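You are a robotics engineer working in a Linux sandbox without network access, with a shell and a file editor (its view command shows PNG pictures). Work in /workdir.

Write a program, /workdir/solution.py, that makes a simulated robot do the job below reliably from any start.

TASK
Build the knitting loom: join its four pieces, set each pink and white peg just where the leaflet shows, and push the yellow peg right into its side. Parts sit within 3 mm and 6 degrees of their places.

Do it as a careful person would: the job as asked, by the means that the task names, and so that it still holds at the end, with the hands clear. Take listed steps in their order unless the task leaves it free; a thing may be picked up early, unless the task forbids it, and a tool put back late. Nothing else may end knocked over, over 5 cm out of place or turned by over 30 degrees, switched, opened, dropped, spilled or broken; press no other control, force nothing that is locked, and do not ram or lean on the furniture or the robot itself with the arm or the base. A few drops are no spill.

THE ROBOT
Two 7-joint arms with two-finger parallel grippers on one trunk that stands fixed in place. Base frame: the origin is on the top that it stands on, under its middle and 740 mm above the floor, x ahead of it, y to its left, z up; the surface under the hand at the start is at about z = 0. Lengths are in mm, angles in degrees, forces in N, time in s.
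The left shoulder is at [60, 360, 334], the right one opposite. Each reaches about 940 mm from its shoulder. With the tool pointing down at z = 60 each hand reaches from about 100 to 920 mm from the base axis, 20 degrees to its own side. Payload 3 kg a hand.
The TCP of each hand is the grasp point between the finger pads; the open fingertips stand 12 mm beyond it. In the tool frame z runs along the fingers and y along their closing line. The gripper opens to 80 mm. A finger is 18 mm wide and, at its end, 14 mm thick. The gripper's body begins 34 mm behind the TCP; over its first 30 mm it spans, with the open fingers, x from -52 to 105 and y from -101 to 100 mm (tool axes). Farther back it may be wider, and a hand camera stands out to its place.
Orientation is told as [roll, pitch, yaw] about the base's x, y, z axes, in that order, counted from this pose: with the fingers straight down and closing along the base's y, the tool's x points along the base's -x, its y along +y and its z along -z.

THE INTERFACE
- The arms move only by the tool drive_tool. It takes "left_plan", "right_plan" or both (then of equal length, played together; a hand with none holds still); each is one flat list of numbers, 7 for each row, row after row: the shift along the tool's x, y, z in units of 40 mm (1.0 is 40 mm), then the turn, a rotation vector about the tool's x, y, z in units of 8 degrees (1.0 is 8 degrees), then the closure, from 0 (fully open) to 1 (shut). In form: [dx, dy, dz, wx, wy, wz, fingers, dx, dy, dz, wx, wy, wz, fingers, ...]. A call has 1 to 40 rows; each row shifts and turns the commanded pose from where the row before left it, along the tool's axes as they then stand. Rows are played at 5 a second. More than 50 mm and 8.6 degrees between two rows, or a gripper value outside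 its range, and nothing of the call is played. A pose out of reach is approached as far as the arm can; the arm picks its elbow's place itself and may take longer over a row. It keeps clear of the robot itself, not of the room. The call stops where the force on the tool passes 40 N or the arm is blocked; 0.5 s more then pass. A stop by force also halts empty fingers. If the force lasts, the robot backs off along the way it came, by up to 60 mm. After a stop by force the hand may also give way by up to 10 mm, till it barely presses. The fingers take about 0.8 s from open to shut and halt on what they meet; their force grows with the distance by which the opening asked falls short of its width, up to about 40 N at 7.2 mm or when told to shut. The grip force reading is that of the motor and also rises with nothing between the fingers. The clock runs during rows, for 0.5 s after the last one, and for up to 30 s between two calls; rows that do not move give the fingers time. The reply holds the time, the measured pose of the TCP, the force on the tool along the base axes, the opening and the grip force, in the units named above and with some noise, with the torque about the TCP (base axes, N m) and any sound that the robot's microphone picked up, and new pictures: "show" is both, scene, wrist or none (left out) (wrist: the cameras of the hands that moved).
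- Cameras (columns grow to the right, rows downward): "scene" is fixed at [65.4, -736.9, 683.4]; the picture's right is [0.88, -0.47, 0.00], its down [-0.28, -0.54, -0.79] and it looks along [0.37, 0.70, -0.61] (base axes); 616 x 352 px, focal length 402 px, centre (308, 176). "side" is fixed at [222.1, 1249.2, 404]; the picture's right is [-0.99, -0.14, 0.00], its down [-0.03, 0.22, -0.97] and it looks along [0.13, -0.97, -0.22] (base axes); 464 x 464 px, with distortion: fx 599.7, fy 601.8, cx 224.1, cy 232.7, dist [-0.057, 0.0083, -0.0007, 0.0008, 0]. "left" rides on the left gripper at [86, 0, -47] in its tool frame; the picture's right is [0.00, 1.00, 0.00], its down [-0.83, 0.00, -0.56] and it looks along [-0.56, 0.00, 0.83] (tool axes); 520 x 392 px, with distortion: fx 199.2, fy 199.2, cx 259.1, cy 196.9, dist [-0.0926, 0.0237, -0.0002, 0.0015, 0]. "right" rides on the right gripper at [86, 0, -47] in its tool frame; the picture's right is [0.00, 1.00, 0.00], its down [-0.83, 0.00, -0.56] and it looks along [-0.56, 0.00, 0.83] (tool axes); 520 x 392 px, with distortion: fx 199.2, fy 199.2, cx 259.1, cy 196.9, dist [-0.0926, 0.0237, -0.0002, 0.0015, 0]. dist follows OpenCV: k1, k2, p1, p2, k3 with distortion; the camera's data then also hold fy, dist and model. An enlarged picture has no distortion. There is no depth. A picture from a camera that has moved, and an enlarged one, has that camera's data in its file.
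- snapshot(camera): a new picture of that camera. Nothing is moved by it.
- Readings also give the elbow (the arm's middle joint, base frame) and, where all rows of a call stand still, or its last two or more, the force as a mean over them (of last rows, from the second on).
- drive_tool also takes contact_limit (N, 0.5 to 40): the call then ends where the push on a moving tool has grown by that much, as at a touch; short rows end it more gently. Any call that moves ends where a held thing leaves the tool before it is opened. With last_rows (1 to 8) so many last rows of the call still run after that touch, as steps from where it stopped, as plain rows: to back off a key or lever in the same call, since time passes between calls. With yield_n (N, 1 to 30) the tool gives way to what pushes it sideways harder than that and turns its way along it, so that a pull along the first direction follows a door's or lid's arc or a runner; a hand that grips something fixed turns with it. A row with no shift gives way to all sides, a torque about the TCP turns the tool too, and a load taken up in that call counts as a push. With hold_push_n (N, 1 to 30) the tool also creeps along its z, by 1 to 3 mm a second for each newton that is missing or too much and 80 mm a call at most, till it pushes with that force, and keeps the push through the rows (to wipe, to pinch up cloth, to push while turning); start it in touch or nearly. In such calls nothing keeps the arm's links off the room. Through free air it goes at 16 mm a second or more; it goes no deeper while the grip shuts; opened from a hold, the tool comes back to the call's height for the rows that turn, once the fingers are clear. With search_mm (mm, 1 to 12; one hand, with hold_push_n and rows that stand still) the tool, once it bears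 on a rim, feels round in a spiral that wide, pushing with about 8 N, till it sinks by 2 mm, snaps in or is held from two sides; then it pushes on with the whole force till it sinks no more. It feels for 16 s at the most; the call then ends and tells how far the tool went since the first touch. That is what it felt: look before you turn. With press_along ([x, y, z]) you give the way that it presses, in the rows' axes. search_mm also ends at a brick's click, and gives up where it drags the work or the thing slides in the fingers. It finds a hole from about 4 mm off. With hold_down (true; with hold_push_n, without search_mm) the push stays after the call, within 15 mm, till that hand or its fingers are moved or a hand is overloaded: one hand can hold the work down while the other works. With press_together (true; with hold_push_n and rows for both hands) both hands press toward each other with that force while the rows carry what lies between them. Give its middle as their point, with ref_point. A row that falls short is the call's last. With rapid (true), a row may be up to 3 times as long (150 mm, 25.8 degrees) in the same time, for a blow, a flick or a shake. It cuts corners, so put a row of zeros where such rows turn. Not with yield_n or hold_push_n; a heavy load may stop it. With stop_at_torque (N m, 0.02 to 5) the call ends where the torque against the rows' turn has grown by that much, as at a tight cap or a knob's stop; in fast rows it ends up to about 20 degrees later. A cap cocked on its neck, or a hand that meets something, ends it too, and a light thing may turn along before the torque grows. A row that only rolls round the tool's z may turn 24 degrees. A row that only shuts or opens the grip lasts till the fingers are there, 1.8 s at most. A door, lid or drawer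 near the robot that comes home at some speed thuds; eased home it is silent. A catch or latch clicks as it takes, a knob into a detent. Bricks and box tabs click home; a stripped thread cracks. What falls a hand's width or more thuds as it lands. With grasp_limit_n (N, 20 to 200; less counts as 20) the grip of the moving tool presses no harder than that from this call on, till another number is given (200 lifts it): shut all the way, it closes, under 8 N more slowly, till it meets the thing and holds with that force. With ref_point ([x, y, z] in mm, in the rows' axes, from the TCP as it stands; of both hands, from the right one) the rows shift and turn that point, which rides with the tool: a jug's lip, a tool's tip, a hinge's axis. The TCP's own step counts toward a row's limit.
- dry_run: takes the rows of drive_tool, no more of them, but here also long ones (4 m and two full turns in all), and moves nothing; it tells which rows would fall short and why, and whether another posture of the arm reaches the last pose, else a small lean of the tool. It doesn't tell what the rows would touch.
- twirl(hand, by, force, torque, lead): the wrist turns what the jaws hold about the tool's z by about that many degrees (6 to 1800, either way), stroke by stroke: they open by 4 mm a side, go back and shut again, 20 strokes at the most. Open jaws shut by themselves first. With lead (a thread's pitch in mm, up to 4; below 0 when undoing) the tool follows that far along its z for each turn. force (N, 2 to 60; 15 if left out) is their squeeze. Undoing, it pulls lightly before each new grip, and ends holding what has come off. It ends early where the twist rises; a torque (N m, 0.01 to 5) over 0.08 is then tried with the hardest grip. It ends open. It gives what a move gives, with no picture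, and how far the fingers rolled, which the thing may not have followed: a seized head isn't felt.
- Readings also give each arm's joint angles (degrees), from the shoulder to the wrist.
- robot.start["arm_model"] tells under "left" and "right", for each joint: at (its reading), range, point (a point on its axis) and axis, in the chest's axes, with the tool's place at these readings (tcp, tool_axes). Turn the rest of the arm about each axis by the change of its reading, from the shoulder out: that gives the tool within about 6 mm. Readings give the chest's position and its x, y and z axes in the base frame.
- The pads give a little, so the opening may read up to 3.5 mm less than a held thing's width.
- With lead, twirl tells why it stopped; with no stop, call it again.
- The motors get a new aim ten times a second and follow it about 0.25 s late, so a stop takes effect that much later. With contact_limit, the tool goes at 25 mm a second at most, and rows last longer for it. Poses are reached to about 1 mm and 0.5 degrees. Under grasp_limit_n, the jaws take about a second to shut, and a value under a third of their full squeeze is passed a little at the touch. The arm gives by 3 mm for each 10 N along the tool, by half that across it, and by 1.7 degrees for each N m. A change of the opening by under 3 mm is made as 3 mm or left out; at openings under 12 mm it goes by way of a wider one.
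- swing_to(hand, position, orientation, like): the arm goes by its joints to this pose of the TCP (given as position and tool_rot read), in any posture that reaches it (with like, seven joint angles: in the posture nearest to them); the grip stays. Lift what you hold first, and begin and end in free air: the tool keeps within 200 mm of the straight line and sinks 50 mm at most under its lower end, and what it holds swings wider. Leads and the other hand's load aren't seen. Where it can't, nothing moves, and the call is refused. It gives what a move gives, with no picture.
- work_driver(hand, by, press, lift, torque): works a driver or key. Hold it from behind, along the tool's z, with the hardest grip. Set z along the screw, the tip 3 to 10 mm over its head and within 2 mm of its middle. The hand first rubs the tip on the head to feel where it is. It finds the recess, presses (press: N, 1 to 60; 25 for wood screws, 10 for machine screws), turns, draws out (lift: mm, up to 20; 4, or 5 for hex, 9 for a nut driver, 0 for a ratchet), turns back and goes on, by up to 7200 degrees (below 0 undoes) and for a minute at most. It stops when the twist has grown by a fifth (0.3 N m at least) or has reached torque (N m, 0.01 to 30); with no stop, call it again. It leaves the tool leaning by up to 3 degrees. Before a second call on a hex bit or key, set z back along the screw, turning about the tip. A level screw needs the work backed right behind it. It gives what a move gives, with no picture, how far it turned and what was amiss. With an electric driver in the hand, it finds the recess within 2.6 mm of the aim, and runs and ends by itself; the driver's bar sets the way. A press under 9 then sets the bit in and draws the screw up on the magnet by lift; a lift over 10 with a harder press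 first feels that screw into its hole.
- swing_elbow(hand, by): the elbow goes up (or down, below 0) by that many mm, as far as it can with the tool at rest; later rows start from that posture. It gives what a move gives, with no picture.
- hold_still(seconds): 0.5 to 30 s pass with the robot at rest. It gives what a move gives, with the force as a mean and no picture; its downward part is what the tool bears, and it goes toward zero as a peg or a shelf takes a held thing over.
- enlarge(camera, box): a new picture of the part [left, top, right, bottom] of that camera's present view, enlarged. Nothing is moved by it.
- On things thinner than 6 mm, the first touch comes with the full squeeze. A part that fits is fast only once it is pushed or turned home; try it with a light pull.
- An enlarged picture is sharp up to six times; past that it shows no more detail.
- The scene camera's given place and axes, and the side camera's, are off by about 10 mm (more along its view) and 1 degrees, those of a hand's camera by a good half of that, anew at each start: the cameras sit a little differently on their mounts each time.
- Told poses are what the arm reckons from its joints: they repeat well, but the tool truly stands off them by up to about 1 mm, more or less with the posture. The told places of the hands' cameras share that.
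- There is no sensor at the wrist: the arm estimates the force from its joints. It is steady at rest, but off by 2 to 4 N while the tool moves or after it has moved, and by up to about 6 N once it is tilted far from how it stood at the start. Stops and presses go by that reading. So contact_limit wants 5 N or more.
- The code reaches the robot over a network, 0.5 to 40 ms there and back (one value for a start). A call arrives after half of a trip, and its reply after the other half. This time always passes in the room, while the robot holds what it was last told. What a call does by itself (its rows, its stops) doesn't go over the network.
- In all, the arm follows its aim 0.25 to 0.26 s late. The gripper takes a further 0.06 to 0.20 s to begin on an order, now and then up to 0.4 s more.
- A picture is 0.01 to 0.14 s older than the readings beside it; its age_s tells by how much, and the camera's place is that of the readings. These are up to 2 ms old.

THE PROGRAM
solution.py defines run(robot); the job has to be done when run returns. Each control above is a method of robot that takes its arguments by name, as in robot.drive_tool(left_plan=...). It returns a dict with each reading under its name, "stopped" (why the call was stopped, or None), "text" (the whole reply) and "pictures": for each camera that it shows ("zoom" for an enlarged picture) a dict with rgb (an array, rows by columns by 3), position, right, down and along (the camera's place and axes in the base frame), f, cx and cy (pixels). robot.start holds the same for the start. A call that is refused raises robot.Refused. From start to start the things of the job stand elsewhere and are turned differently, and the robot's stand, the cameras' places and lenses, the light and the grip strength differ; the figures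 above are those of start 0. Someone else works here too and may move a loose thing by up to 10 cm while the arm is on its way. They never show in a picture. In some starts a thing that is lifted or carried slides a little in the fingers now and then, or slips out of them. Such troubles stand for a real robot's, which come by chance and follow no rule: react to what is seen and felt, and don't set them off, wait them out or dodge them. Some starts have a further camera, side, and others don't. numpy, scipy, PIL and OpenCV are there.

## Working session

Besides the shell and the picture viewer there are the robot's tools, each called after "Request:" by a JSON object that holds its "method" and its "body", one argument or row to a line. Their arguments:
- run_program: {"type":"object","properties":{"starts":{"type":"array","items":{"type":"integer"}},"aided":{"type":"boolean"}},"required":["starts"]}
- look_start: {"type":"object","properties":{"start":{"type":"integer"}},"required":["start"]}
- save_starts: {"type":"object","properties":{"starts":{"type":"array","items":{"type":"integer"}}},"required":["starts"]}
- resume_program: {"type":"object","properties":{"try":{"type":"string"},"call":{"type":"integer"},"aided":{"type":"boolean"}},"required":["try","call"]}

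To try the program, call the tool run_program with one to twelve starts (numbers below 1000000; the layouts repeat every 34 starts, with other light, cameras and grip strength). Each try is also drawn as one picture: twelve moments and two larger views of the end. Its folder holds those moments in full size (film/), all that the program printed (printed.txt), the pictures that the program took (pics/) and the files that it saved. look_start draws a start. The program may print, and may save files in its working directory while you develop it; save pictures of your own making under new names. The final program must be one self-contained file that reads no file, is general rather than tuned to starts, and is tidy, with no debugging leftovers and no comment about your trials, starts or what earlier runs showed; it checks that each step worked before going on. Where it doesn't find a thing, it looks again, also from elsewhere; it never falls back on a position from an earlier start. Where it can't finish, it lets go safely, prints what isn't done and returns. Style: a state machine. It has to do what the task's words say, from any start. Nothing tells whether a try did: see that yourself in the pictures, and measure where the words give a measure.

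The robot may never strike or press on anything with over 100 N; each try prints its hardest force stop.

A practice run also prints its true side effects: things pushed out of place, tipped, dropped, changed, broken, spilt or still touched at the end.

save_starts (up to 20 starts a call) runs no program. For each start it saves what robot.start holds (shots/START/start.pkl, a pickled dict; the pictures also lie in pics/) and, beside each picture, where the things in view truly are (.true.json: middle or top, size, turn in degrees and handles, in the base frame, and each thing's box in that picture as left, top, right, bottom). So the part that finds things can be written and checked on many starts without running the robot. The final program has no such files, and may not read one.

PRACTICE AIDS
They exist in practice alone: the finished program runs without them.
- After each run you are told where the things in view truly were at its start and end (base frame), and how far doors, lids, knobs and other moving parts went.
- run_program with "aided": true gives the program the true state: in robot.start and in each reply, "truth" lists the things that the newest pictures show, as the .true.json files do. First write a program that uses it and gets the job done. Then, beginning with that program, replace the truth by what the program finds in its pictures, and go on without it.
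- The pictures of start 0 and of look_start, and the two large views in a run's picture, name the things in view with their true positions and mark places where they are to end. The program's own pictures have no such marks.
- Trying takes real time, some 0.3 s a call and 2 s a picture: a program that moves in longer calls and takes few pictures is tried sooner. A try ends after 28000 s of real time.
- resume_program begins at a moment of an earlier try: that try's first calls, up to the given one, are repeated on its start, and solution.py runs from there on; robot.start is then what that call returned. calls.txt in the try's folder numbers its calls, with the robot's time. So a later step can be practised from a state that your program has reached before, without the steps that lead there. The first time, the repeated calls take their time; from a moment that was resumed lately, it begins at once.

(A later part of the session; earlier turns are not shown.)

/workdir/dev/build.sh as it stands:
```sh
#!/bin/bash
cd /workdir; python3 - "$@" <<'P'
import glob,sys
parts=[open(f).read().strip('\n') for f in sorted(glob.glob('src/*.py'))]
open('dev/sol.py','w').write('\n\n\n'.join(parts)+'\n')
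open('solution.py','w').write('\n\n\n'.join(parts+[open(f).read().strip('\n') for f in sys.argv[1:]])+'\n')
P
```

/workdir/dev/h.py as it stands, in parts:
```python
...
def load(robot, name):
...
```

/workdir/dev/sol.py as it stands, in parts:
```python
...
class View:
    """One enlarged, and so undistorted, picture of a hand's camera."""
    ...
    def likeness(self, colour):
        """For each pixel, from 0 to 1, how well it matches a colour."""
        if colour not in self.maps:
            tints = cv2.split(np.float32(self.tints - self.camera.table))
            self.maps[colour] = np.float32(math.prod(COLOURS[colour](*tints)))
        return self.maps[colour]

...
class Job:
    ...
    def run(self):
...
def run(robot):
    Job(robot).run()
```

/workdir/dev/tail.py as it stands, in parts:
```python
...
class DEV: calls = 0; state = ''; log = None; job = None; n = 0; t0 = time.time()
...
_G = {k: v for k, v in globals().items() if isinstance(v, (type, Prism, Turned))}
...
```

```bash
cd /workdir && cat src/60_planning.py
```

```text
# ---------------------------------------------------------------- planning

@dataclass(eq=False)
class Grasp:
    """The tool's pose in a thing's frame; `joints` are the dovetail seats that its camera sees well."""
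    pose: np.ndarray
    opening: float
    cost: float
    joints: tuple = ()


def tip_depth(lean):
    """How far the lowest edge of a leaning fingertip is below the TCP."""
    return 12 * math.cos(math.radians(lean)) + 9 * abs(math.sin(math.radians(lean)))


LEANS = {0: 0.0, 15: 1.2, -15: 2.0, 30: 2.5, 42: 4.5}
BAR_GRASPS = [Grasp(tool_frame(x, 0, 2.5 + tip_depth(lean), yaw, lean), 46, cost + abs(x) / 25,
                    ("teal bar",) * (lean in (0, 15) and x * math.cos(math.radians(yaw)) <= 0))
              for lean, cost in LEANS.items() for x in (0, -19, 19) for yaw in (0, 180)]
BEND_GRASPS = [Grasp(frame(yaw=side * along) @ tool_frame(49.5, 0, 2.5 + tip_depth(lean), -side * 90, lean), 46,
                     cost + abs(along - 30) / 60, (seat,) * (lean in (0, 15) and along >= 15))
               for lean, cost in LEANS.items() for seat, side in BENDS.items() for along in range(-45, 61, 15)]
UPRIGHT_GRASPS = [Grasp(tool_frame(0, 0, 38 - abs(lean) / 20, 0, lean), 24, cost) for lean, cost in LEANS.items()]
LYING_GRASPS = [Grasp(inv(lying_pose(frame())) @ tool_frame(x, 0, 1.5 + tip_depth(lean), yaw, lean), 22, cost)
                for lean, cost in {0: 0.0, 15: 0.3, -15: 0.6, 30: 0.6, 45: 1.0}.items()
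                for x in (2, 10.5) for yaw in (0, 180)]
CRADLE_GRASPS = [Grasp(frame(z=28, pitch=-90) @ tool_frame(0, 0, 6.9, yaw), 26, 0.0) for yaw in (0, 180)]


def grasps_for(thing):
    if thing.shape is not PEG:
        return BAR_GRASPS if thing.shape is BAR else BEND_GRASPS
    if thing.upright:
        return UPRIGHT_GRASPS
    return CRADLE_GRASPS if thing.colour == "yellow" else LYING_GRASPS


def suits(grasp, berth):
    """Whether a thing can be put into a berth with this grasp."""
    if berth.depth == HEIGHT:
        return berth.seat in grasp.joints
    return (berth.pose @ grasp.pose)[2, 2] < -0.67


@dataclass(eq=False)
class Task:
    """A thing goes from its origin, which is its pose turned by one of its symmetries, into a berth."""
    thing: Thing
    origin: np.ndarray
    berth: Berth
    arm: Arm
    grasp: Grasp
    cost: float

    @property
    def pick(self):
        return self.origin @ self.grasp.pose

    @property
    def over_pick(self):
        return raised(self.pick, 72)

    def over_berth(self, held):
        """The tool's pose from which the berth is first looked at: higher if the camera looks at it flatly."""
        tool = self.berth.pose @ frame(z=self.berth.depth + 9) @ inv(held)
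        return raised(tool, 40 if self.berth.seat == YELLOW or tool[2, 0] < -0.4 else 0)


def rate(room, arm, tool, opening, sight):
    """The cost of having the hand at a pose, where it has to see a point; infinite if it can't be there."""
    spare = min(arm.spare_reach(tool), arm.spare_reach(raised(tool, max(0.0, 125 - tool[2, 3]))))
    gap = room.hand_gap(tool, opening, 14) if spare > 0 else 0
    if gap < 1.2:
        return math.inf
    return (5 * ramp(gap, 8, 1) ** 2 + 0.5 * ramp(gap, 14, 4) + 2 * ramp(spare, 25, 0)
            + abs(arm.stance(tool)[3] + 30 * arm.side) / 400
            + ramp(room.sight_gap(sight, carry(raised(tool, 25), MOUNT[:3, 3])), 8, 1))


def cheapest(costs, room, pose):
    """Of some arms and grasps, each with a cost, the best for a thing at this pose: the whole cost and the pair."""
    best = math.inf, None
    for (arm, grasp), own in sorted(costs.items(), key=lambda item: item[1]):
        if own < best[0] - 0.7:
            total = own + rate(room, arm, pose @ grasp.pose, grasp.opening, raised(pose, 22)[:3, 3])
            best = (total, (arm, grasp)) if total < best[0] else best
    return best


def resting_pose(thing, place):
    """The pose of a thing that rests on the table, the same way up as now, with its middle at a place."""
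    if thing.shape is PEG:
        return place if thing.upright else lying_pose(place)
    return place @ frame(*-thing.shape.middle[:2])


class Planner:
    """Chooses arms, grasps and places for the things as they stand now."""

    def __init__(self, arms, clutter, things):
        self.arms = arms
        self.clutter = clutter
        self.things = things

    def room(self, without=(), extra=()):
        """The room without some things; the yellow peg's cradle leaves space for the fingers."""
        cradled = any(thing.colour == "yellow" for thing in without)
        things = [thing for thing in self.things if thing not in without and not (cradled and thing.shape is CRADLE)]
        return Room(self.clutter, things + list(extra), self.arms)

    def holds(self, thing, room=None):
        """For each arm and grasp that can take the thing: the cost, and the thing's pose turned to suit it."""
        room = room or self.room([thing])
        poses = [thing.pose @ turn for turn in symmetries(thing)] if thing.shape is PEG else [thing.pose]
        holds = {}
        for arm, grasp in itertools.product(self.arms, grasps_for(thing)):
            costs = [rate(room, arm, pose @ grasp.pose, grasp.opening, raised(pose, 22)[:3, 3]) for pose in poses]
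            if min(costs) < math.inf:
                holds[arm, grasp] = grasp.cost + min(costs), poses[np.argmin(costs)]
        return holds

    @staticmethod
    def settings(room, arm, grasp, berth):
        """The ways to put a thing into a berth with an arm and a grasp, as (cost, turned berth), the best first."""
        if not suits(grasp, berth):
            return []
        model = Thing(*KINDS.get(berth.seat, (PEG if berth.depth else BEND, "")), berth.pose)
        mouth = raised(berth.pose, 16)[:3, 3]
        ways = [(rate(room, arm, way.pose @ grasp.pose, grasp.opening, mouth), way)
                for way in map(berth.turned, symmetries(model))]
        return sorted((way for way in ways if way[0] < math.inf), key=lambda way: way[0])

    def tasks(self, thing, berths):
        """The ways to bring a thing straight into one of the berths, the best first."""
        room, tasks = self.room([thing]), []
        for (arm, grasp), (cost, origin) in sorted(self.holds(thing, room).items(), key=lambda hold: hold[1][0]):
            if len(tasks) >= 12 and cost > sorted(task.cost for task in tasks)[0] + 1:
                break
            for berth in berths:
                tasks += [Task(thing, origin, way, arm, grasp, cost + more)
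                          for more, way in self.settings(room, arm, grasp, berth)[:2]]
        return sorted(tasks, key=lambda task: task.cost)

    def detours(self, thing, berths, model):
        """Ways to lay a thing on a free spot, clear of the finished loom, from where it can go on to a berth."""
        room = self.room([thing], model.pieces)
        holds = self.holds(thing)
        first = {hold: cost for hold, (cost, _) in holds.items()}
        later = self.room([thing] + [other for other in self.things if {thing.shape, other.shape} <= {BAR, BEND}])
        second = {}
        for arm, grasp, berth in itertools.product(self.arms, grasps_for(thing), berths):
            for cost, _ in self.settings(later, arm, grasp, berth)[:1]:
                second[arm, grasp] = min(grasp.cost + cost, second.get((arm, grasp), math.inf))
        if not first or not second:
            return []
        space = np.minimum(room.free_space(FLOOR), room.free_space(FLOOR, 40) - 30)
        strain = np.max([np.min([np.abs(np.linalg.norm(FLOOR - arm.base[:2], axis=1) - 500)
                                 for arm in {arm for arm, _ in leg}], axis=0) for leg in (first, second)], axis=0)
        needed = 40 if thing.shape is PEG else 55
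        costs = (3 * ramp(space, needed + 60, needed) + 3 * ramp(strain, 120, 300)
                 + np.linalg.norm(FLOOR - thing.place[:2], axis=1) / 600)
        costs[(space < needed) | (strain > 290)] = math.inf
        tasks = []
        while costs.min() < math.inf and len(tasks) < 12:
            spot, cost = FLOOR[costs.argmin()], costs.min()
            costs[np.linalg.norm(FLOOR - spot, axis=1) < 50] = math.inf
            for yaw in range(0, 360, 30):
                pose = resting_pose(thing, frame(*spot, 0, yaw))
                if room.gap(pose, [thing.shape.box], 15) >= 15 and not in_the_way(replace(thing, pose=pose), model):
                    onward = cheapest(second, room, pose)[0]
                    there, hold = cheapest(first, room, pose)
                    if there + onward < math.inf:
                        tasks.append(Task(thing, holds[hold][1], Berth("", [], pose), *hold, cost + there + onward))
        return sorted(tasks, key=lambda task: task.cost)

    def sites(self):
        """Places for the loom that are roomy and in reach, each with a rough cost."""
        model = Loom.finished(frame())
        rim = np.vstack([piece.bounds[::3, :2] for piece in model.pieces] + [[(0, 65), (0, -65), (0, 0)]])
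        rim = np.vstack([rim, [(x, y) for x in (-5, 43) for y in (-90, -125)]])
        holes = np.array([model.parts[seat].pose[:2, 3] for seat in PEG_SEATS])
        yaws = range(0, 360, 15)
        spots = FLOOR[(np.abs(FLOOR[:, 1]) < 620) & (FLOOR[:, 0] > 130)]
        rims, holes = (np.array([spots[:, None] + points @ frame(yaw=yaw)[:2, :2].T for yaw in yaws])
                       for points in (rim, holes))
        pieces = [thing for thing in self.things if thing.shape in (BAR, BEND)]
        room = self.room(pieces)
        low, middle, high = (room.free_space(rims, above).min(2) for above in (-1, 40, 75))
        costs = 3 * ramp(low, 70, 20) ** 2 + 2 * ramp(middle, 110, 30) ** 2 + 4 * ramp(high, 140, 50) ** 2
        costs[(low < 20) | (high < 50)] = math.inf
        for piece in pieces:
            if piece.colour == "teal":
                costs += 1.5 * (cKDTree(piece.balls()[:, :2]).query(rims[:, :, :-4], distance_upper_bound=50)[0].min(2)
                                < SITE_MARGIN + 5)
        radii = {arm: np.linalg.norm(holes - arm.base[:2], axis=3) for arm in self.arms}
        strain = {arm: 8 * ramp(radii[arm].max(2), 745, 785) + 4 * ramp(radii[arm].min(2), 320, 200)
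                  for arm in self.arms}
        for arms in {frozenset(arm for arm, _ in self.holds(peg, self.room(pieces + [peg])))
                     for peg in self.things if peg.shape is PEG}:
            costs += np.min([strain[arm] for arm in arms], axis=0) if arms else 0
        for yaw, row in zip(yaws, costs):
            for _ in range(3):
                if row.min() < costs.min() + 6:
                    yield row.min(), frame(*spots[row.argmin()], 0, yaw)
                    row = np.where(np.linalg.norm(spots - spots[row.argmin()], axis=1) < 45, math.inf, row)

    def choose_site(self):
        """The site at which all the seats can be served with the least trouble."""
        parts = [thing for thing in self.things if thing.shape in (BAR, BEND) or thing.colour == "yellow"]
        holds = {thing: self.holds(thing) for thing in parts}
        bare = self.room([thing for thing in parts if thing.shape is not PEG])
        best = math.inf, None
        for cost, site in sorted(self.sites(), key=lambda item: item[0]):
            if cost >= best[0] - 2:
                break
            loom = Loom.finished(site)
            full = self.room([thing for thing in self.things if thing.shape not in (RACK, CRADLE)],
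                             [loom.parts[seat] for seat in PEG_SEATS])
            costs = {}
            for thing, seat in itertools.product(parts, [*PIECES, YELLOW]):
                if (thing.shape, thing.colour) == KINDS[seat]:
                    free = thing.colour == "teal" and in_the_way(thing, loom)
                    detour = 0 if free else 5 if seat == YELLOW else 1.5
                    costs[thing, seat] = min(
                        [grasp.cost + way[0] + min(detour, holds[thing].get((arm, grasp), [math.inf])[0])
                         for arm in self.arms for grasp in grasps_for(thing)
                         for way in self.settings(full if seat == YELLOW else bare, arm, grasp, loom.berth(seat))[:1]],
                        default=math.inf)
            bends = of_kind(parts, BEND, "teal")
            cost += sum(value for (_, seat), value in costs.items() if seat not in BENDS)
            cost += min(sum(costs[pair] for pair in zip(bends, seats)) for seats in itertools.permutations(BENDS))
            best = (cost, site) if cost < best[0] else best
        return best[1]


SITE_MARGIN = 32.0


def in_the_way(thing, loom):
    """Whether a loose thing lies where the pieces of this finished loom and the fingers that lay them will be."""
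    ring = np.vstack([piece.balls()[:, :2] for piece in loom.pieces])
    return cKDTree(ring).query(thing.balls()[:, :2])[0].min() < SITE_MARGIN


def vantages(room, arms, point, bearing):
    """Arms and tool poses, the best first, that show a point slantwise from about this bearing."""
    found = []
    for arm, aside, turn, lean, away in itertools.product(arms, (0, -20, 20, -38, 38), (0, -30, 30, -60, 60),
                                                          (0, 20), (165, 120)):
        eye = point + carry(frame(yaw=bearing + aside), [away, 0, 185])
        tool = tool_frame(*eye, bearing + aside + 180 + turn, lean) @ frame(*-MOUNT[:3, 3])
        x, y, depth = carry(inv(tool @ MOUNT), point)
        if (abs(x) < 0.8 * depth and -0.65 * depth < y < 0.2 * depth and arm.spare_reach(tool) > 10
                and room.hand_gap(tool, OPEN, 25) >= 25 and room.sight_gap(point, eye) > 5):
            found.append((2 * abs(aside) + abs(turn) + lean - away / 2, arm, tool))
    return sorted(found, key=lambda item: item[0])
```

```bash
cd /workdir && cat src/70_job.py; cat dev/tail.py dev/y1.py dev/y2.py
```

```text
# ---------------------------------------------------------------- the job

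class State(Enum):
    SURVEY = auto()
    CHOOSE = auto()
    FIND_SIDE_HOLE = auto()
    PLAN_SITE = auto()
    FETCH = auto()
    CARRY = auto()
    LAY = auto()
    ENTER = auto()
    SEAT = auto()
    RELEASE = auto()
    CHECK = auto()
    INSPECT = auto()
    RECOVER = auto()
    PARK = auto()
    END = auto()


SURVEY_BEARINGS = {"right": (-80, -45, -10, 25, 60), "left": (-45, -10, 25, 60)}
MOST_TROUBLES = 12
MOST_TASKS = 60
TOUCH = 8.0
HOVER = 2.5
BITE = 5.0
SEARCH = ((0, 0), (0, 0), (0.9, 0), (-0.9, 0), (0, 0.9), (0, -0.9), (1.8, 0), (-1.8, 0))
IN_HAND = (1.5, 0.7, 0.7, 0.7, 1.5, 0.7)
SLIPPED = (5, 1, 5, 1.5, 10, 1.5)


class Job:
    """The state machine.  Each state has a method of its name, which returns the next state or raises Trouble."""

    def __init__(self, robot):
        self.rig = Rig(robot)
        self.things = []
        self.clutter = None
        self.loom = Loom()
        self.side_hole_sought = False
        self.task = None
        self.gripped = None
        self.held = None
        self.surveys = 0
        self.tasks_begun = 0
        self.troubles = 0
        self.failures = Counter()

    def run(self):
        state = State.SURVEY
        while state is not State.END:
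            try:
                state = getattr(self, state.name.lower())()
            except Trouble as trouble:
                print(f"{state.name}: {trouble}")
                self.troubles += 1
                state = State.RECOVER if self.troubles < MOST_TROUBLES + 4 else State.END
        missing = [seat for seat in KINDS if seat not in self.loom.parts]
        print("Not done: " + ", ".join(missing) if missing else "The loom is built.")

    # -------- finding out

    def survey(self):
        """Maps the table with both cameras and works out how far the loom has got."""
        views = self.sweep((0, 12, -12)[self.surveys % 3])
        plan = Plan(views, WORK_AREA)
        if self.clutter is None:
            calibrate_on_fingers(views)
            calibrate_on_things(views, find_flats(plan))
        things = find_flats(plan, self.things)
        for colour in ("pink", "white", "yellow"):
            things += find_pegs(plan, colour, things)
        things += ([cradle_under(peg) for peg in of_kind(things, PEG, "yellow") if on_cradle(peg)]
                   or of_kind(self.things, CRADLE, "wood"))
        self.recognise(things)
        self.things, self.clutter = things, Clutter(views, things)
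        self.surveys += 1
        unseen = [kind for kind, count in STOCK.items() if len(of_kind(things, *kind)) < count]
        return State.SURVEY if unseen and self.surveys % 3 else State.CHOOSE

    def sweep(self, shift):
        """Pictures of the whole table, taken at bearings that are shifted by so much."""
        self.clear_away(*self.rig.arms)
        views = []
        for arm in self.rig.arms:
            arm.grip(OPEN)
            for bearing in SURVEY_BEARINGS[arm.name]:
                arm.perch(bearing + shift)
                views += arm.tiles()
            arm.perch(arm.PARKING)
        return views

    def recognise(self, things):
        """Carries what is known about the purple bar and the loom over to newly found things."""
        before, now = (of_kind(found, BAR, "purple") for found in (self.things, things))
        if before and now and before[0].pose[:3, 0] @ now[0].pose[:3, 0] < 0:
            now[0].pose = now[0].pose @ frame(yaw=180)
        stayed = before and now and np.abs(before[0].bounds - now[0].bounds).max() < 20
        loom = Loom.recognised(things, now[0]) if now else Loom()
        self.loom = loom if len(loom.parts) > 1 or (stayed and self.loom.parts) else Loom()
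        self.side_hole_sought &= bool(stayed or self.loom.parts)

    def find_side_hole(self):
        """Looks at a long side of the purple bar, and turns the bar's frame if the hole is on the other."""
        bar = self.loose_or_seated(BAR, "purple")
        room = self.planner.room()
        choices = []
        for turn in (frame(), frame(yaw=180)):
            hole = bar.pose @ turn @ SIDE_HOLE
            choices += [(cost + 60 * arm.parked, arm, tool, turn)
                        for cost, arm, tool in vantages(room, self.rig.arms, hole[:3, 3], heading(hole[:3, 2]))[:4]]
        for _, arm, tool, turn in sorted(choices, key=lambda choice: choice[0]):
            if self.can_travel(arm, tool):
                self.travel(arm, tool)
                view = arm.look(bar.bounds)
                self.refit(bar, view, 6)
                if side_hole_contrast(view, bar.pose @ turn) < 0.08:
                    turn = turn @ frame(yaw=180)
                bar.pose = bar.pose @ turn
                if turn[0, 0] < 0:
                    self.loom = Loom()
                break
        self.side_hole_sought = True
        return State.CHOOSE

    # -------- deciding

    @property
    def planner(self):
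        return Planner(self.rig.arms, self.clutter, self.things)

    def loose_or_seated(self, shape, colour):
        found = of_kind(self.things, shape, colour)
        if not found:
            raise Trouble(f"no {Thing(shape, colour, frame()).name} is to be seen")
        return found[0]

    def plan_site(self):
        self.loom.site = self.planner.choose_site()
        if self.loom.site is None:
            raise Trouble("there is no room for the loom")
        return State.CHOOSE

    def choose(self):
        """Picks the next task in the leaflet's order."""
        self.task = None
        open_seats = [[seat for seat in step if seat not in self.loom.parts] for step in STEPS]
        seats = next((seats for seats in open_seats if seats), None)
        if seats is None:
            return State.INSPECT
        if self.tasks_begun >= MOST_TASKS:
            return State.PARK
        if not self.side_hole_sought:
            return State.FIND_SIDE_HOLE
        if self.loom.site is None:
            return State.PLAN_SITE
        self.task = next(filter(self.can_do, sorted(self.options(seats), key=self.reluctance)[:30]), None)
        if self.task is None:
            raise Trouble(f"found no way to set the {seats[0]}")
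        self.tasks_begun += 1
        return State.FETCH

    def options(self, seats):
        """Tasks that clear the site, or else that bring a thing to one of these seats or nearer to it."""
        planner, model = self.planner, Loom.finished(self.loom.site)
        loose = [thing for thing in self.things
                 if thing.shape in (BAR, BEND, PEG) and thing not in self.loom.parts.values()]
        due = of_kind(loose, *KINDS[seats[0]])
        blockers = [thing for thing in loose if seats[0] in PIECES and due != [thing] and in_the_way(thing, model)]
        tasks = []
        for thing in blockers:
            berths = [model.berth(seat) for seat, kind in KINDS.items()
                      if kind == (thing.shape, thing.colour) and seat not in self.loom.parts]
            tasks += planner.detours(thing, berths, model)
        berths = [self.loom.berth(seat) for seat in seats]
        for thing in [] if blockers else due:
            direct = planner.tasks(thing, berths)
            tasks += direct
            if min(map(self.reluctance, direct), default=math.inf) > 7:
                tasks += planner.detours(thing, berths, model)
        return tasks

    def reluctance(self, task):
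        """A task's cost, with what speaks for or against doing it now; pegs off the racks come first."""
        thing = task.thing
        urgency = 0 if thing.shape is not PEG or thing.pose[2, 3] > 8 else 1 if thing.upright else 6
        return (task.cost - urgency + 3 * (not task.berth.seat) + 0.5 * task.arm.parked
                + 2.5 * self.failures[task.arm, task.grasp, task.berth.seat])

    def can_do(self, task):
        """Whether there is a clear way to the thing and on to its berth, and the arm can follow it."""
        arm, held = task.arm, inv(task.grasp.pose)
        there = self.planner.room().route(arm, arm.pose, task.over_pick, task.grasp.opening)
        onward = there and self.planner.room([task.thing]).route(arm, task.pick, task.over_berth(held),
                                                                 task.grasp.opening, (task.thing.shape, held))
        if not onward:
            return False
        self.clear_away(arm.other)
        if arm.can_follow([*there, task.pick, *onward, task.berth.pose @ task.grasp.pose]):
            return True
        if arm.parked:
            return False
        self.clear_away(arm)
        return self.can_do(task)

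    # -------- moving a thing

    def fetch(self):
        """Goes to the thing, finds it anew from above and from close by, and grips it."""
        task, arm = self.task, self.task.arm
        arm.grip(task.grasp.opening)
        self.travel(arm, task.over_pick)
        task.thing.pose = task.origin
        task.origin = self.refit(task.thing, arm.look(task.thing.bounds), 6)
        arm.move(arm.drift @ raised(task.pick, 45))
        arm.move(arm.drift @ task.pick, step=10, contact_limit=TOUCH + 2)
        task.origin = self.refit(task.thing, arm.look(task.thing.bounds), 3)
        if apart(arm.pose, arm.drift @ task.pick) > 0.7:
            arm.move(arm.drift @ task.pick, step=3)
        arm.grip(0)
        self.held = inv(arm.pose) @ arm.drift @ task.origin
        self.held = self.gripped = shifted(self.held, [0, -(self.held @ task.grasp.pose)[1, 3], 0])
        self.check_grip()
        engaged = task.berth.depth and self.loom.misfit(task.berth.seat, task.thing) < NEARLY_SEATED
        return State.SEAT if engaged else State.CARRY

    def carry(self):
        task, arm = self.task, self.task.arm
        self.travel(arm, task.over_berth(self.held), task.thing)
        self.check_grip()
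        view = arm.look(np.vstack([carry(arm.pose @ self.held, task.thing.shape.bounds)]
                                  + [host.bounds for host in task.berth.hosts]))
        self.locate_load(view, slipped=True)
        if not task.berth.hosts:
            return State.LAY
        self.locate(self.loom.pieces, view, 8)
        for host in task.berth.hosts:
            self.locate([host], view, 2)
        return State.ENTER

    def lay(self):
        """Lowers the thing onto the table until it is there or is felt to touch."""
        task, arm = self.task, self.task.arm
        arm.move(self.tool_for(raised(task.berth.pose, 6)), step=10, contact_limit=TOUCH)
        arm.try_move(self.tool_for(raised(task.berth.pose, -0.3)), step=1.5, contact_limit=TOUCH)
        return State.RELEASE

    def enter(self):
        """Lines the thing up with its berth and feels it in by a few mm; after a miss it tries beside the place."""
        arm, berth = self.task.arm, self.task.berth
        arm.move(self.tool_for(berth.pose @ frame(z=berth.depth + 9)), step=10, contact_limit=TOUCH)
        for offset in SEARCH:
            height = self.line_up(frame(*offset, berth.depth + HOVER))
            self.push(height - berth.depth + BITE)
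            height = self.measure()[2, 3]
            if height < berth.depth - BITE + 1.8:
                return State.SEAT
            arm.move(shifted(arm.pose, (berth.depth + HOVER + 1 - height) * berth.pose[:3, 2]), step=3)
            self.locate_load(self.close_look(), slipped=True)
        raise Trouble(f"the {self.task.thing.name} did not go in")

    def seat(self):
        """Pushes the thing home; a bend is first turned about its joint, so that its open end will take the bar."""
        task, arm = self.task, self.task.arm
        for _ in range(4):
            error = self.measure()
            if task.berth.seat not in BENDS or abs(yaw_of(error)) < 0.2:
                break
            joint = task.thing.pose @ frame(*task.berth.mouths[0])
            arm.move(self.tool_for(joint @ frame(yaw=-yaw_of(error)) @ inv(joint) @ task.thing.pose))
        for _ in range(3):
            self.push(error[2, 3] + (2.5 if task.berth.seat == YELLOW else 0.5))
            error = self.measure()
            if error[2, 3] < 1.5:
                return State.RELEASE
        raise Trouble(f"the {task.thing.name} did not go home")

    def release(self):
        task, arm = self.task, self.task.arm
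        task.thing.pose = inv(arm.drift) @ arm.pose @ self.held
        arm.grip(task.grasp.opening)
        self.held = None
        arm.move(raised(arm.pose, 72), step=20)
        return State.CHECK

    def check(self):
        """Looks whether the thing is where it should be; one that is nearly seated is gripped and pushed again."""
        task, berth = self.task, self.task.berth
        view = task.arm.look(np.vstack([task.thing.bounds] + [host.bounds for host in berth.hosts]))
        if berth.hosts:
            self.locate(self.loom.pieces, view, 5)
            self.locate(berth.hosts, view, 2)
        else:
            task.thing.pose = berth.pose
        self.refit(task.thing, view, 6, berth)
        if berth.hosts and self.loom.misfit(berth.seat, task.thing) > SEATED:
            raise Trouble(f"the {task.thing.name} is not in its seat")
        if berth.seat:
            self.loom.take(berth.seat, task.thing)
            self.loom.settle()
        self.side_hole_sought &= berth.seat != "purple bar"
        return State.CHOOSE

    # -------- ending

    def inspect(self):
        return State.PARK

    def recover(self):
        """Puts down what a hand still holds, and starts afresh from new pictures."""
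        task, self.task = self.task, None
        if task:
            self.failures[task.arm, task.grasp, task.berth.seat] += 1
            self.put_back(task)
        return State.SURVEY if self.troubles < MOST_TROUBLES else State.PARK

    def put_back(self, task):
        arm = task.arm
        if self.held is not None and arm.width > 5:
            if task.berth.depth and apart(task.thing.pose, task.berth.pose) < 30:
                arm.try_move(shifted(arm.pose, 25 * task.berth.pose[:3, 2]), step=5)
            goal = task.origin @ inv(self.held)
            way = self.planner.room([task.thing]).route(arm, arm.pose, raised(goal, 30), arm.width,
                                                        (task.thing.shape, self.held))
            if not way or arm.try_move(*way):
                goal = raised(arm.pose, -carry(arm.pose @ self.held, task.thing.shape.bounds)[:, 2].min())
            arm.try_move(goal, step=4, contact_limit=TOUCH)
        self.held = None
        arm.grip(task.grasp.opening)
        arm.try_move(raised(arm.pose, 72), step=20)

    def park(self):
        self.clear_away(*self.rig.arms)
        return State.END

    # -------- what the states share: moving

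    def travel(self, arm, goal, load=None):
        self.clear_away(arm.other)
        way = self.planner.room([load] if load else []).route(arm, arm.pose, goal, arm.width,
                                                              load and (load.shape, self.held))
        if not way:
            raise Trouble(f"the {arm.name} hand has no clear way")
        arm.move(*way)

    def can_travel(self, arm, goal):
        self.clear_away(arm.other)
        way = self.planner.room().route(arm, arm.pose, goal, arm.width)
        return bool(way) and arm.can_follow(way)

    def clear_away(self, *arms):
        """Takes arms up, in from the wall and out to their own sides."""
        arms = [arm for arm in arms if not arm.parked]
        for arm in arms:
            bearing, _, z, *turns = arm.stance(arm.pose)
            high = arm.pose_at([bearing, 400, 380, *turns])
            way = self.clutter and self.planner.room().route(arm, arm.pose, high, arm.width)
            arm.try_move(*(way or [raised(arm.pose, max(0, 380 - z)), high]))
        for arm in arms[::-1]:
            arm.perch(arm.PARKING)

    def tool_for(self, pose):
        """The tool's pose that brings the held thing to this pose."""
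        return self.task.arm.drift @ pose @ inv(self.held)

    def push(self, distance):
        """Moves the held thing along its berth, gently, and stops at a touch."""
        arm = self.task.arm
        arm.try_move(shifted(arm.pose, -distance * self.task.berth.pose[:3, 2]), step=1.5, contact_limit=TOUCH)
        self.check_grip()

    def line_up(self, target):
        """Steers the held thing to a pose in its berth's frame; gives the height that it has then."""
        berth = self.task.berth
        for tries_left in range(4, -1, -1):
            pose = self.measure()
            miss = carry(pose, berth.mouths) - carry(target, berth.mouths)
            near = np.abs(miss[:, :2]).max() < (0.5 if self.task.thing.shape is PEG else 0.3)
            if not tries_left or (near and np.abs(miss[:, 2]).max() < 1.2):
                return pose[2, 3]
            self.task.arm.move(self.tool_for(berth.pose @ target), step=3)

    def check_grip(self):
        least, most = (8, 15) if self.task.thing.shape is PEG else (26, 35)
        if not least < self.task.arm.width < most:
            raise Trouble(f"the {self.task.thing.name} is not in the grip")

    # -------- what the states share: seeing

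    def refit(self, thing, view, reach, berth=None):
        """Finds a thing that is not held where it should be, give or take `reach`."""
        seated = thing.shape is PEG and berth and berth.hosts
        slack, axes = ((1, 1, 4, 1, 1, 0.1), berth.pose) if seated else (ON_TABLE, np.eye(4))
        guess = berth.pose if seated else thing.pose if thing.shape is PEG else levelled(thing.pose)
        others = [other for other in neighbours(thing, self.things) if other.shape is not CRADLE]
        fit = fit_shape(thing.shape, [thing.colour], guess, [view], slack, reach, others, axes)
        if fit.quality < 0.55:
            raise Trouble(f"the {thing.name} is not where it was")
        thing.pose = fit.pose if thing.shape is PEG else levelled(fit.pose)
        return thing.pose

    def locate(self, pieces, view, reach):
        """Finds some of the loom's pieces, as one body."""
        group = Group([replace(piece, pose=levelled(piece.pose)) for piece in pieces])
        others = [thing for thing in self.things if thing not in pieces
                  and any(neighbours(piece, [thing]) for piece in pieces)]
        slack = (reach, reach, 0.7, 0.4, 0.4, reach / 2)
        fit = fit_shape(group, {piece.colour for piece in pieces}, np.eye(4), [view], slack, reach, others)
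        if fit.quality < 0.4:
            raise Trouble("the loom is not where it was")
        for piece, level in zip(pieces, group.things):
            piece.pose = fit.pose @ level.pose
        self.loom.settle()

    def locate_load(self, view, slipped=False):
        """Finds the held thing in the fingers.  Its pose at gripping stays the guess unless it has clearly slipped."""
        thing = self.task.thing
        slack, reach = (SLIPPED, 7) if slipped else (IN_HAND, 2)
        fit = fit_shape(thing.shape, [thing.colour], view.tool @ self.gripped, [view], slack, reach,
                        neighbours(replace(thing, pose=view.tool @ self.held), self.loom.parts.values()), view.tool)
        if fit.quality < 0.45:
            if slipped:
                raise Trouble(f"the {thing.name} is not seen in the hand")
            return self.locate_load(view, slipped=True)
        thing.pose, self.held = fit.pose, inv(view.tool) @ fit.pose
        if np.abs(carry(self.held, thing.shape.bounds) - carry(self.gripped, thing.shape.bounds)).max() > 2.5:
            self.gripped = self.held

    def close_look(self):
        task, arm = self.task, self.task.arm
        eye = carry(arm.pose, MOUNT[:3, 3])
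        mouth = min(carry(task.berth.pose @ frame(z=task.berth.depth), task.berth.mouths),
                    key=lambda mouth: norm(mouth - eye))
        load = carry(arm.pose @ self.held, PEG.bounds) if task.thing.shape is PEG else cube(mouth + [0, 0, 12], 12)
        return arm.look(np.vstack([cube(mouth, 24), load]))

    def measure(self):
        """Takes a close picture and gives the held thing's pose in its berth's frame."""
        view = self.close_look()
        self.locate_load(view)
        self.locate(self.task.berth.hosts, view, 2.5)
        return inv(self.task.berth.pose) @ self.task.thing.pose


def run(robot):
    Job(robot).run()
import pickle, os, time, io, traceback
np.set_printoptions(precision=2, suppress=True, linewidth=200)
class DEV: calls = 0; state = ''; log = None; job = None; n = 0; t0 = time.time()
def say(*a):
    DEV.log.write(' '.join(str(round(float(x), 2)) if isinstance(x, float) else str(x) for x in a) + '\n'); DEV.log.flush()
_G = {k: v for k, v in globals().items() if isinstance(v, (type, Prism, Turned))}
for _n in ('BAR_GRASPS', 'BEND_GRASPS', 'UPRIGHT_GRASPS', 'LYING_GRASPS', 'CRADLE_GRASPS'):
    for _k, _g in enumerate(globals()[_n]): _G[f'{_n}{_k}'] = _g
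_ID = {id(v): k for k, v in _G.items()}
def dev_dump(job, name):
    class P(pickle.Pickler):
        def persistent_id(s, o): return 'robot' if o is job.rig.robot else _ID.get(id(o))
    keep = job.rig.readings; job.rig.readings = {k: v for k, v in keep.items() if k != 'pictures'}
    P(open(name, 'wb')).dump((job, DEV.calls, DEV.state)); job.rig.readings = keep
def dev_load(name, robot):
    class U(pickle.Unpickler):
        def persistent_load(s, k): return robot if k == 'robot' else _G[k]
    return U(open(name, 'rb')).load()
_call = Rig.call
def call(self, control, **a):
    DEV.calls += 1
    r = _call(self, control, **a)
    if r.get('stopped') or r.get('sound'): say('    !', DEV.calls, control, r.get('stopped'), r.get('sound') or '', [r.get(h + '_wrist_force') for h in ('right', 'left')])
    if control == 'dry_run' and 'every' not in r['text']: say('    dry', r['text'][:200])
    return r
Rig.call = call
_fit = fit_shape
def fit_shape(shape, colours, guess, views, slack, reach, others=(), axes=np.eye(4)):
    f = _fit(shape, colours, guess, views, slack, reach, others, axes)
    if len(views) == 1 and DEV.state != 'survey':
        v = views[0]; sc = 1.5
        if not hasattr(v, 'im'): v.im = cv2.resize(v.rgb[..., ::-1], None, fx=sc, fy=sc, interpolation=cv2.INTER_CUBIC); v.nm = f'd{DEV.calls:04d}_{DEV.state}.jpg'
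        c = visible_contour(v, shape, f.pose, others)
        for u in v.project(carry(f.pose, c.points)): cv2.circle(v.im, tuple(int(x) for x in np.clip(((u+.5)*sc-.5)*16, -1e6, 1e6)), 14, (0, 0, 255), -1, cv2.LINE_AA, 4)
        for m in f.matches:
            for u, e in zip(m.pixels, m.misses(f.pose)):
                if abs(e) < .9: cv2.circle(v.im, tuple(int(x) for x in ((u+.5)*sc-.5)*16), 16, (0, 255, 0), -1, cv2.LINE_AA, 4)
        cv2.imwrite(v.nm, v.im)
        mid = carry(guess, shape.middle); d = axes[:3, :3].T @ (carry(f.pose, shape.middle) - mid)
        say('      fit', DEV.calls, type(shape).__name__[0], '+'.join(sorted(colours)), 'r', reach, 'q', f.quality, 'n', sum(m.sought for m in f.matches), d, axes[:3, :3].T @ untwist(f.pose @ inv(guess))[3:])
    return f
_measure = Job.measure
def measure(self):
    p = _measure(self); say('    meas', untwist(p), 'F', self.task.arm.force, 'w', self.task.arm.width); return p
Job.measure = measure
def _wrap(name):
    f = getattr(Job, name)
    def g(self):
        DEV.state = name
        if name in ('choose', 'fetch', 'recover', 'inspect', 'carry'): dev_dump(self, f'st{DEV.calls:04d}_{name}.pkl')
        say(name.upper(), 'call', DEV.calls, 'clock', self.rig.readings['clock'], 'real', round(time.time() - DEV.t0))
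        try: r = f(self)
        except Trouble as t: say('  TROUBLE', t); print('call', DEV.calls, end=' '); raise
        t = self.task
        if name == 'choose' and t:
            st = t.arm.stance
            say('  task', t.thing.name, t.origin[:3, 3].round(), '->', t.berth.seat or 'spot', t.berth.pose[:3, 3].round(), t.arm.name, 'cost', t.cost, 'pick', st(t.pick).round(), 'put', st(t.berth.pose @ t.grasp.pose).round())
        if name == 'plan_site': say('  site', self.loom.site[:2, 3], yaw_of(self.loom.site))
        if name == 'survey':
            say('  found', dict(Counter(x.colour + ('' if x.shape is PEG else '_f') for x in self.things)), 'lying', sum(x.shape is PEG and not x.upright for x in self.things) - 1, 'seated', len(self.loom.parts))
        if name == 'check' and t.berth.hosts: say('  misfit', self.loom.misfit(t.berth.seat, t.thing))
        return r
    setattr(Job, name, g)
for _s in State:
    if _s is not State.END: _wrap(_s.name.lower())
_shc = side_hole_contrast
def side_hole_contrast(v, p):
    c = _shc(v, p); say('  side hole contrast', c); return c
def run(robot):
    DEV.log = open('log.txt', 'w')
    if 'arm_model' in robot.start and robot.start['clock'] == 0: job = Job(robot)
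    else:
        job, DEV.calls, state = dev_load(open('/workdir/dev/resume.txt').read().strip(), robot)
        job.rig.readings.update(robot.start)
        first = getattr(Job, state); sv = Job.survey
        def once(self): Job.survey = sv; return first(self)
        Job.survey = once
    try: job.run()
    except Exception: say(traceback.format_exc()); raise
    print('tasks', job.tasks_begun, 'troubles', job.troubles, 'calls', DEV.calls, 'clock', job.rig.readings['clock'], 'real', round(time.time() - DEV.t0))
def run(robot):
    def p(r,t=''): print(t, r['clock'], r['right_position'], r['right_wrist_force'], r['right_gripper_width'], r['right_grasp_force'], r['stopped'], r.get('sound'))
    c = 1-24/80
    def go(row, w, t, **k): p(robot.drive_tool(right_plan=[*row, 1-w/80], show='wrist', **k), t)
    Z=[0]*6
    go(Z,24,'open'); go(Z,0,'shut'); go([0,0,-.03,0,0,0],0,'up1'); go(Z,24,'open'); go([0,0,0,0,0,1],24,'twist'); go([0,0,0,0,0,-2],24,'twist'); go([0,0,0,0,0,1],24,'twist'); go([0,0,.05,0,0,0],24,'down')
def run(robot):
    DEV.log = open('log.txt', 'w'); DEV.state='x'
    job, DEV.calls, state = dev_load('/workdir/runs/021_start4/st0053_choose.pkl', robot); job.rig.readings.update(robot.start)
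    arm = job.rig.arms[0]
    peg = min(of_kind(job.things, PEG, 'white'), key=lambda p: p.pose[0,3])
    peg.pose = frame(*peg.pose[:3,3], -70)
    arm.grip(24); job.travel(arm, peg.pose @ tool_frame(0,0,110,0)); job.refit(peg, arm.look(peg.bounds), 6)
    for x, z in [(5.5,36),(-5.5,36),(4,36),(-4,36),(3,36),(2,36),(1,36),(-1,36),(-2,36),(-3,36),(0,34),(0,36),(4.5,38),(4.5,40),(0,38),(0,39),(0,40),(0,41)]:
        p = levelled(peg.pose)
        arm.move(arm.drift @ p @ tool_frame(x,0,z,0), step=15); job.refit(peg, arm.look(peg.bounds), 4); p = levelled(peg.pose)
        arm.move(arm.drift @ p @ tool_frame(x,0,z,0), step=3)
        arm.grip(0); w = arm.width; f = arm.reading('grasp_force')
        v = arm.look(peg.bounds); job.refit(peg, v, 4); a = carry(inv(v.tool), carry(peg.pose,[0,0,30]))
        arm.move(raised(arm.pose, 3)); arm.try_move(raised(arm.pose, -3.7), step=2); w2 = arm.width
        arm.grip(24); v = arm.look(peg.bounds)
        fit = fit_shape(PEG, ['white'], peg.pose, [v], ON_TABLE, 9); peg.pose = fit.pose
        print(x, z, 'w', w, w2, f, 'gripped', a, 'open', carry(inv(v.tool), carry(peg.pose,[0,0,30])), round(fit.quality,2))
```

```bash
cd /workdir && ls runs | tail -8 && ls runs/$(ls runs | tail -1) runs/$(ls runs | tail -1)/pics | tail -40; cat dev/dbg.py; cat dev/resume.txt
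```

```text
017_start4
018_start4
019_start4
020_start4
021_start4
022_start4
023_start4
024_start4
runs/024_start4:
calls.txt
d0056_x.jpg
d0058_x.jpg
d0061_x.jpg
d0065_x.jpg
d0067_x.jpg
film
film.png
log.txt
pics
printed.txt
solution.py

runs/024_start4/pics:
064_zoom.json
064_zoom.png
066_zoom.json
066_zoom.png
069_zoom.json
069_zoom.png
074_zoom.json
074_zoom.png
076_zoom.json
076_zoom.png
import sys; sys.path.insert(0,'/workdir/dev')
from sol import *
import pickle,glob
np.set_printoptions(precision=2,suppress=True,linewidth=200)
def draw(view,fits,sc=1.5):
    im=cv2.resize(view.rgb[...,::-1],None,fx=sc,fy=sc,interpolation=cv2.INTER_CUBIC)
    for shape,f in fits:
        c=shape.contour(carry(inv(f.pose),view.eye))
        for u in view.project(carry(f.pose,c.points)): cv2.circle(im,tuple(int(x) for x in np.clip(((u+.5)*sc-.5)*16,-1e6,1e6)),8,(0,0,255),-1,cv2.LINE_AA,4)
        for m in f.matches:
            if m.view is view:
                for u,e in zip(m.pixels,m.misses(f.pose)):
                    if abs(e)<.9: cv2.circle(im,tuple(int(x) for x in ((u+.5)*sc-.5)*16),10,(0,255,0),-1,cv2.LINE_AA,4)
    return im
def sheet(ims,nc,path='/workdir/pics/m.png'):
    H=max(i.shape[0] for i in ims);W=max(i.shape[1] for i in ims)
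    M=np.zeros((H*((len(ims)+nc-1)//nc),W*nc,3),np.uint8)
    for k,i in enumerate(ims): M[k//nc*H:k//nc*H+i.shape[0],k%nc*W:k%nc*W+i.shape[1]]=i if i.ndim==3 else i[...,None]
    cv2.imwrite(path,M)
def arm_balls(rd,own):
    out=[]
    for h in('left','right'):
        y=360 if h=='left' else -360
        pts=[[60,y,0],[60,y,334],rd[h+'_elbow']]
        if h!=own:
            R=frame(0,0,0,*rd[h+'_tool_rot'][::-1])@FINGERS_DOWN; p=np.array(rd[h+'_position'])
            pts+=[p-260*R[:3,2],p-60*R[:3,2]]
        out.append([-25,y,0,108])
        pts=np.array(pts,float)
        for a,b in zip(pts,pts[1:]): out+=[[*q,85] for q in np.linspace(a,b,7)]
    return out
def survey_views(s):
    from data import survey
    C={h:Camera() for h in('left','right')}; V=[View(p,C[h],80,arm_balls(rd,h)) for h,ps,rd in survey(s) for p in ps[1:]]
    for c in C.values(): learn_table_colour(c,[v for v in V if v.camera is c])
    return V,C
SH = [BAR,BEND,RACK,PEG,CRADLE]
def loadview(f):
    p,e,t,w,fits=pickle.load(open(f,'rb')); c=Camera(); c.error=e; c.table=t
    return View(p,c,w),[(SH[k],q) for k,q in fits]
def ortho(p):
    u,_,v=np.linalg.svd(p[:3,:3]); q=p.copy(); q[:3,:3]=u@v; return q
def cached(s):
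    V,C=survey_views(s); E,S=pickle.load(open(f'/workdir/dev/cal{s}.pkl','rb'))
    for c,e in zip(C.values(),E): c.error=e
    return V,C,[Thing(SH[k],c,ortho(p)) for c,k,p in S]
def crop(v,im,p,sc,half=90):
    u=np.int32(v.project(p)*sc)+200; return cv2.copyMakeBorder(im,200,200,200,200,0)[u[1]-half:u[1]+half,u[0]-half:u[0]+half].copy()cat: dev/resume.txt: No such file or directory
```

```bash
cd /workdir && bash dev/build.sh dev/tail.py && cat > dev/lib.py <<'EOF'
import sys; sys.path.insert(0,'/workdir'); sys.path.insert(0,'/workdir/dev')
import json, glob, os
from PIL import Image
exec(open('/workdir/dev/sol.py').read()); exec(open('/workdir/dev/tail.py').read().replace('def run(robot)', 'def run_(robot)'))
DEV.log = sys.stdout; DEV.state = 'survey'
def pic(path):
    d = json.load(open(path[:-4] + '.json')); d['rgb'] = np.array(Image.open(path).convert('RGB')); return d
EOF
cat runs/024_start4/pics/076_zoom.json; cat > /tmp/a.py <<'EOF'
exec(open('/workdir/dev/lib.py').read())
EOF
grep -n "pickle\|__main__" dev/tail.py | head; cat runs/024_start4/log.txt; cat runs/024_start4/printed.txt | tail -20
```

```text
{"position": [119.8, -709.9, 82.5], "right": [0.909, 0.4168, 0.0002], "down": [0.3441, -0.7506, 0.5642], "along": [0.2353, -0.5127, -0.8257], "f": 726.4, "cx": 263.6, "cy": -134.1, "age_s": 0.033}1:import pickle, os, time, io, traceback
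11:    class P(pickle.Pickler):
16:    class U(pickle.Unpickler):
      fit 56 T white r 6 q 0.87 n 107 [-0.09  0.34  0.26] [-0.19  0.03 -6.26]
      fit 58 T white r 4 q 0.98 n 132 [ 0.4  -0.29 -0.98] [-0.07  0.22  5.1 ]
      fit 61 T white r 4 q 0.99 n 83 [0.01 0.15 0.12] [-0.17 -0.05 -2.55]
      fit 65 T white r 9 q 0.96 n 134 [ 0.23 -0.14 -0.23] [0.25 0.05 8.27]
      fit 67 T white r 4 q 0.51 n 138 [-0.25  0.16  0.16] [ 0.04 -0.03 -5.27]
5.5 36 w 11.3 11.3 22.8 gripped [ 5.48 -0.01  6.09] open [ 5.3  -0.03  6.1 ] 0.96
Traceback (most recent call last):
  File "solution.py", line 2135, in run
    arm.move(arm.drift @ p @ tool_frame(x,0,z,0), step=15); job.refit(peg, arm.look(peg.bounds), 4); p = levelled(peg.pose)
                                                            ~~~~~~~~~^^^^^^^^^^^^^^^^^^^^^^^^^^^^^^
  File "solution.py", line 1993, in refit
    raise Trouble(f"the {thing.name} is not where it was")
<run_path>.Trouble: the white peg is not where it was
```

View /workdir/runs/024_start4/pics/076_zoom.png

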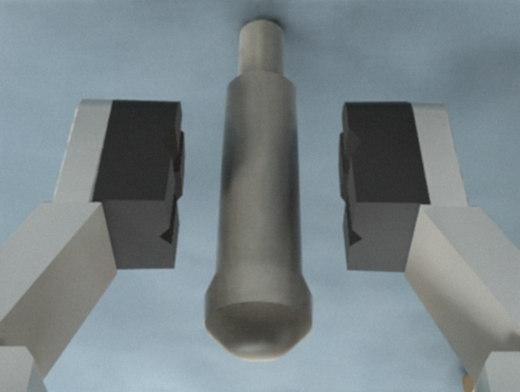

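```bash
cd /workdir && cat > dev/lib.py <<'EOF'
import sys, json, glob, os
from PIL import Image
exec(open('/workdir/dev/sol.py').read()); exec(open('/workdir/dev/tail.py').read())
DEV.log = sys.stdout; DEV.state = 'survey'
def pic(path):
    d = json.load(open(path[:-4] + '.json')); d['rgb'] = np.array(Image.open(path).convert('RGB')); return d
def load(name):
    class U(pickle.Unpickler):
        def persistent_load(s, k): return None if k == 'robot' else _G[k]
        def find_class(s, m, n): return globals()[n] if m == '<run_path>' else super().find_class(m, n)
    return U(open(name, 'rb')).load()[0]
EOF
cat > /tmp/a.py <<'EOF'
exec(open('/workdir/dev/lib.py').read())
job = load('/workdir/runs/021_start4/st0053_choose.pkl')
arm = job.rig.arms[0]
v = View(pic('/workdir/runs/024_start4/pics/076_zoom.png'), arm.camera, 24)
t = v.tints - arm.camera.table
print(arm.camera.table)
for y in (45, 110, 170, 240, 320):
    print(y)
    for x in list(range(212, 236, 4)) + [260] + list(range(286, 310, 4)):
        print('  ', x, v.rgb[y, x], t[y, x], round(float(v.likeness('white')[y, x]),2), round(float(v.likeness('table')[y, x]),2))
EOF
python3 /tmp/a.py
```

```text
[-0.11  0.04  5.03]
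45
   212 [131 148 158] [-0.01  0.02 -0.  ] 0.0 1.0
   216 [130 147 155] [-0.01  0.01 -0.01] 0.0 1.0
   220 [129 148 155] [-0.01  0.01 -0.01] 0.0 1.0
   224 [130 147 156] [-0.01  0.01 -0.01] 0.0 1.0
   228 [128 144 152] [-0.01  0.01 -0.03] 0.0 1.0
   232 [123 140 146] [-0.01  0.01 -0.06] 0.0 1.0
   260 [125 124 113] [ 0.12 -0.13 -0.17] 1.0 0.0
   286 [ 97 111 118] [-0.02  0.02 -0.28] 0.0 1.0
   290 [ 97 113 119] [-0.03  0.02 -0.27] 0.0 1.0
   294 [ 96 112 120] [-0.02  0.03 -0.27] 0.0 1.0
   298 [ 98 113 122] [-0.02  0.03 -0.26] 0.0 1.0
   302 [100 116 124] [-0.03  0.03 -0.25] 0.0 1.0
   306 [101 116 125] [-0.02  0.03 -0.23] 0.0 1.0
110
   212 [127 147 157] [-0.02  0.02 -0.01] 0.0 1.0
   216 [130 150 158] [-0.03  0.01  0.  ] 0.0 1.0
   220 [128 147 156] [-0.02  0.02 -0.01] 0.0 1.0
   224 [122 139 146] [-0.01  0.   -0.08] 0.0 1.0
   228 [90 97 97] [ 0.04 -0.05 -0.39] 0.15 1.0
   232 [86 91 88] [ 0.05 -0.08 -0.47] 0.43 0.51
   260 [111 111 105] [ 0.11 -0.1  -0.28] 0.94 0.0
   286 [86 88 85] [ 0.09 -0.08 -0.51] 0.69 0.0
   290 [82 84 84] [ 0.08 -0.05 -0.53] 0.47 0.42
   294 [ 93 100  98] [ 0.05 -0.06 -0.37] 0.27 0.94
   298 [120 137 146] [-0.02  0.01 -0.08] 0.0 1.0
   302 [118 138 147] [-0.03  0.02 -0.07] 0.0 1.0
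   306 [120 139 149] [-0.03  0.02 -0.07] 0.0 1.0
170
   212 [122 143 151] [-0.04  0.02 -0.04] 0.0 1.0
   216 [122 143 152] [-0.03  0.02 -0.04] 0.0 1.0
   220 [114 130 137] [-0.01  0.01 -0.16] 0.0 1.0
   224 [63 69 68] [ 0.03 -0.05 -0.75] 0.1 1.0
   228 [52 57 56] [ 0.04 -0.06 -0.94] 0.05 0.76
   232 [60 63 59] [ 0.07 -0.1  -0.82] 0.4 0.0
   260 [121 123 115] [ 0.1  -0.11 -0.2 ] 0.92 0.0
   286 [68 70 69] [ 0.08 -0.06 -0.73] 0.47 0.28
   290 [56 59 58] [ 0.06 -0.06 -0.89] 0.14 0.66
   294 [55 59 60] [ 0.04 -0.04 -0.88] 0.07 1.0
   298 [ 88  99 102] [ 0.   -0.01 -0.37] 0.0 1.0
   302 [133 151 159] [-0.01  0.01  0.02] 0.0 1.0
   306 [135 153 163] [-0.01  0.01  0.03] 0.0 1.0
240
   212 [141 162 170] [-0.01  0.01  0.08] 0.0 1.0
   216 [140 155 162] [ 0.01 -0.    0.03] 0.0 1.0
   220 [ 96 101  98] [ 0.06 -0.07 -0.36] 0.44 0.5
   224 [86 87 81] [ 0.1  -0.11 -0.52] 0.96 0.0
   228 [95 96 88] [ 0.12 -0.12 -0.43] 1.0 0.0
   232 [102 102  95] [ 0.12 -0.12 -0.36] 1.0 0.0
   260 [115 116 110] [ 0.1  -0.1  -0.23] 0.9 0.0
   286 [75 76 72] [ 0.1  -0.09 -0.65] 0.85 0.0
   290 [65 65 61] [ 0.11 -0.1  -0.79] 0.64 0.0
   294 [62 63 62] [ 0.09 -0.08 -0.83] 0.38 0.0
   298 [70 78 78] [ 0.02 -0.03 -0.62] 0.0 1.0
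   302 [131 148 156] [-0.01  0.01 -0.03] 0.0 1.0
   306 [135 154 163] [-0.01  0.01  0.03] 0.0 1.0
320
   212 [88 87 78] [ 0.13 -0.15 -0.52] 1.0 0.0
   216 [87 85 76] [ 0.13 -0.15 -0.55] 1.0 0.0
   220 [80 80 71] [ 0.12 -0.15 -0.6 ] 1.0 0.0
   224 [78 77 69] [ 0.12 -0.14 -0.65] 1.0 0.0
   228 [70 69 63] [ 0.13 -0.14 -0.73] 0.79 0.0
   232 [70 70 63] [ 0.11 -0.15 -0.72] 0.85 0.0
   260 [71 71 63] [ 0.13 -0.15 -0.72] 0.8 0.0
   286 [71 71 63] [ 0.12 -0.15 -0.71] 0.87 0.0
   290 [71 69 62] [ 0.14 -0.14 -0.74] 0.68 0.0
   294 [73 70 63] [ 0.14 -0.14 -0.72] 0.79 0.0
   298 [75 74 67] [ 0.13 -0.14 -0.67] 0.98 0.0
   302 [79 78 70] [ 0.13 -0.14 -0.62] 1.0 0.0
   306 [84 82 73] [ 0.13 -0.15 -0.58] 1.0 0.0
```

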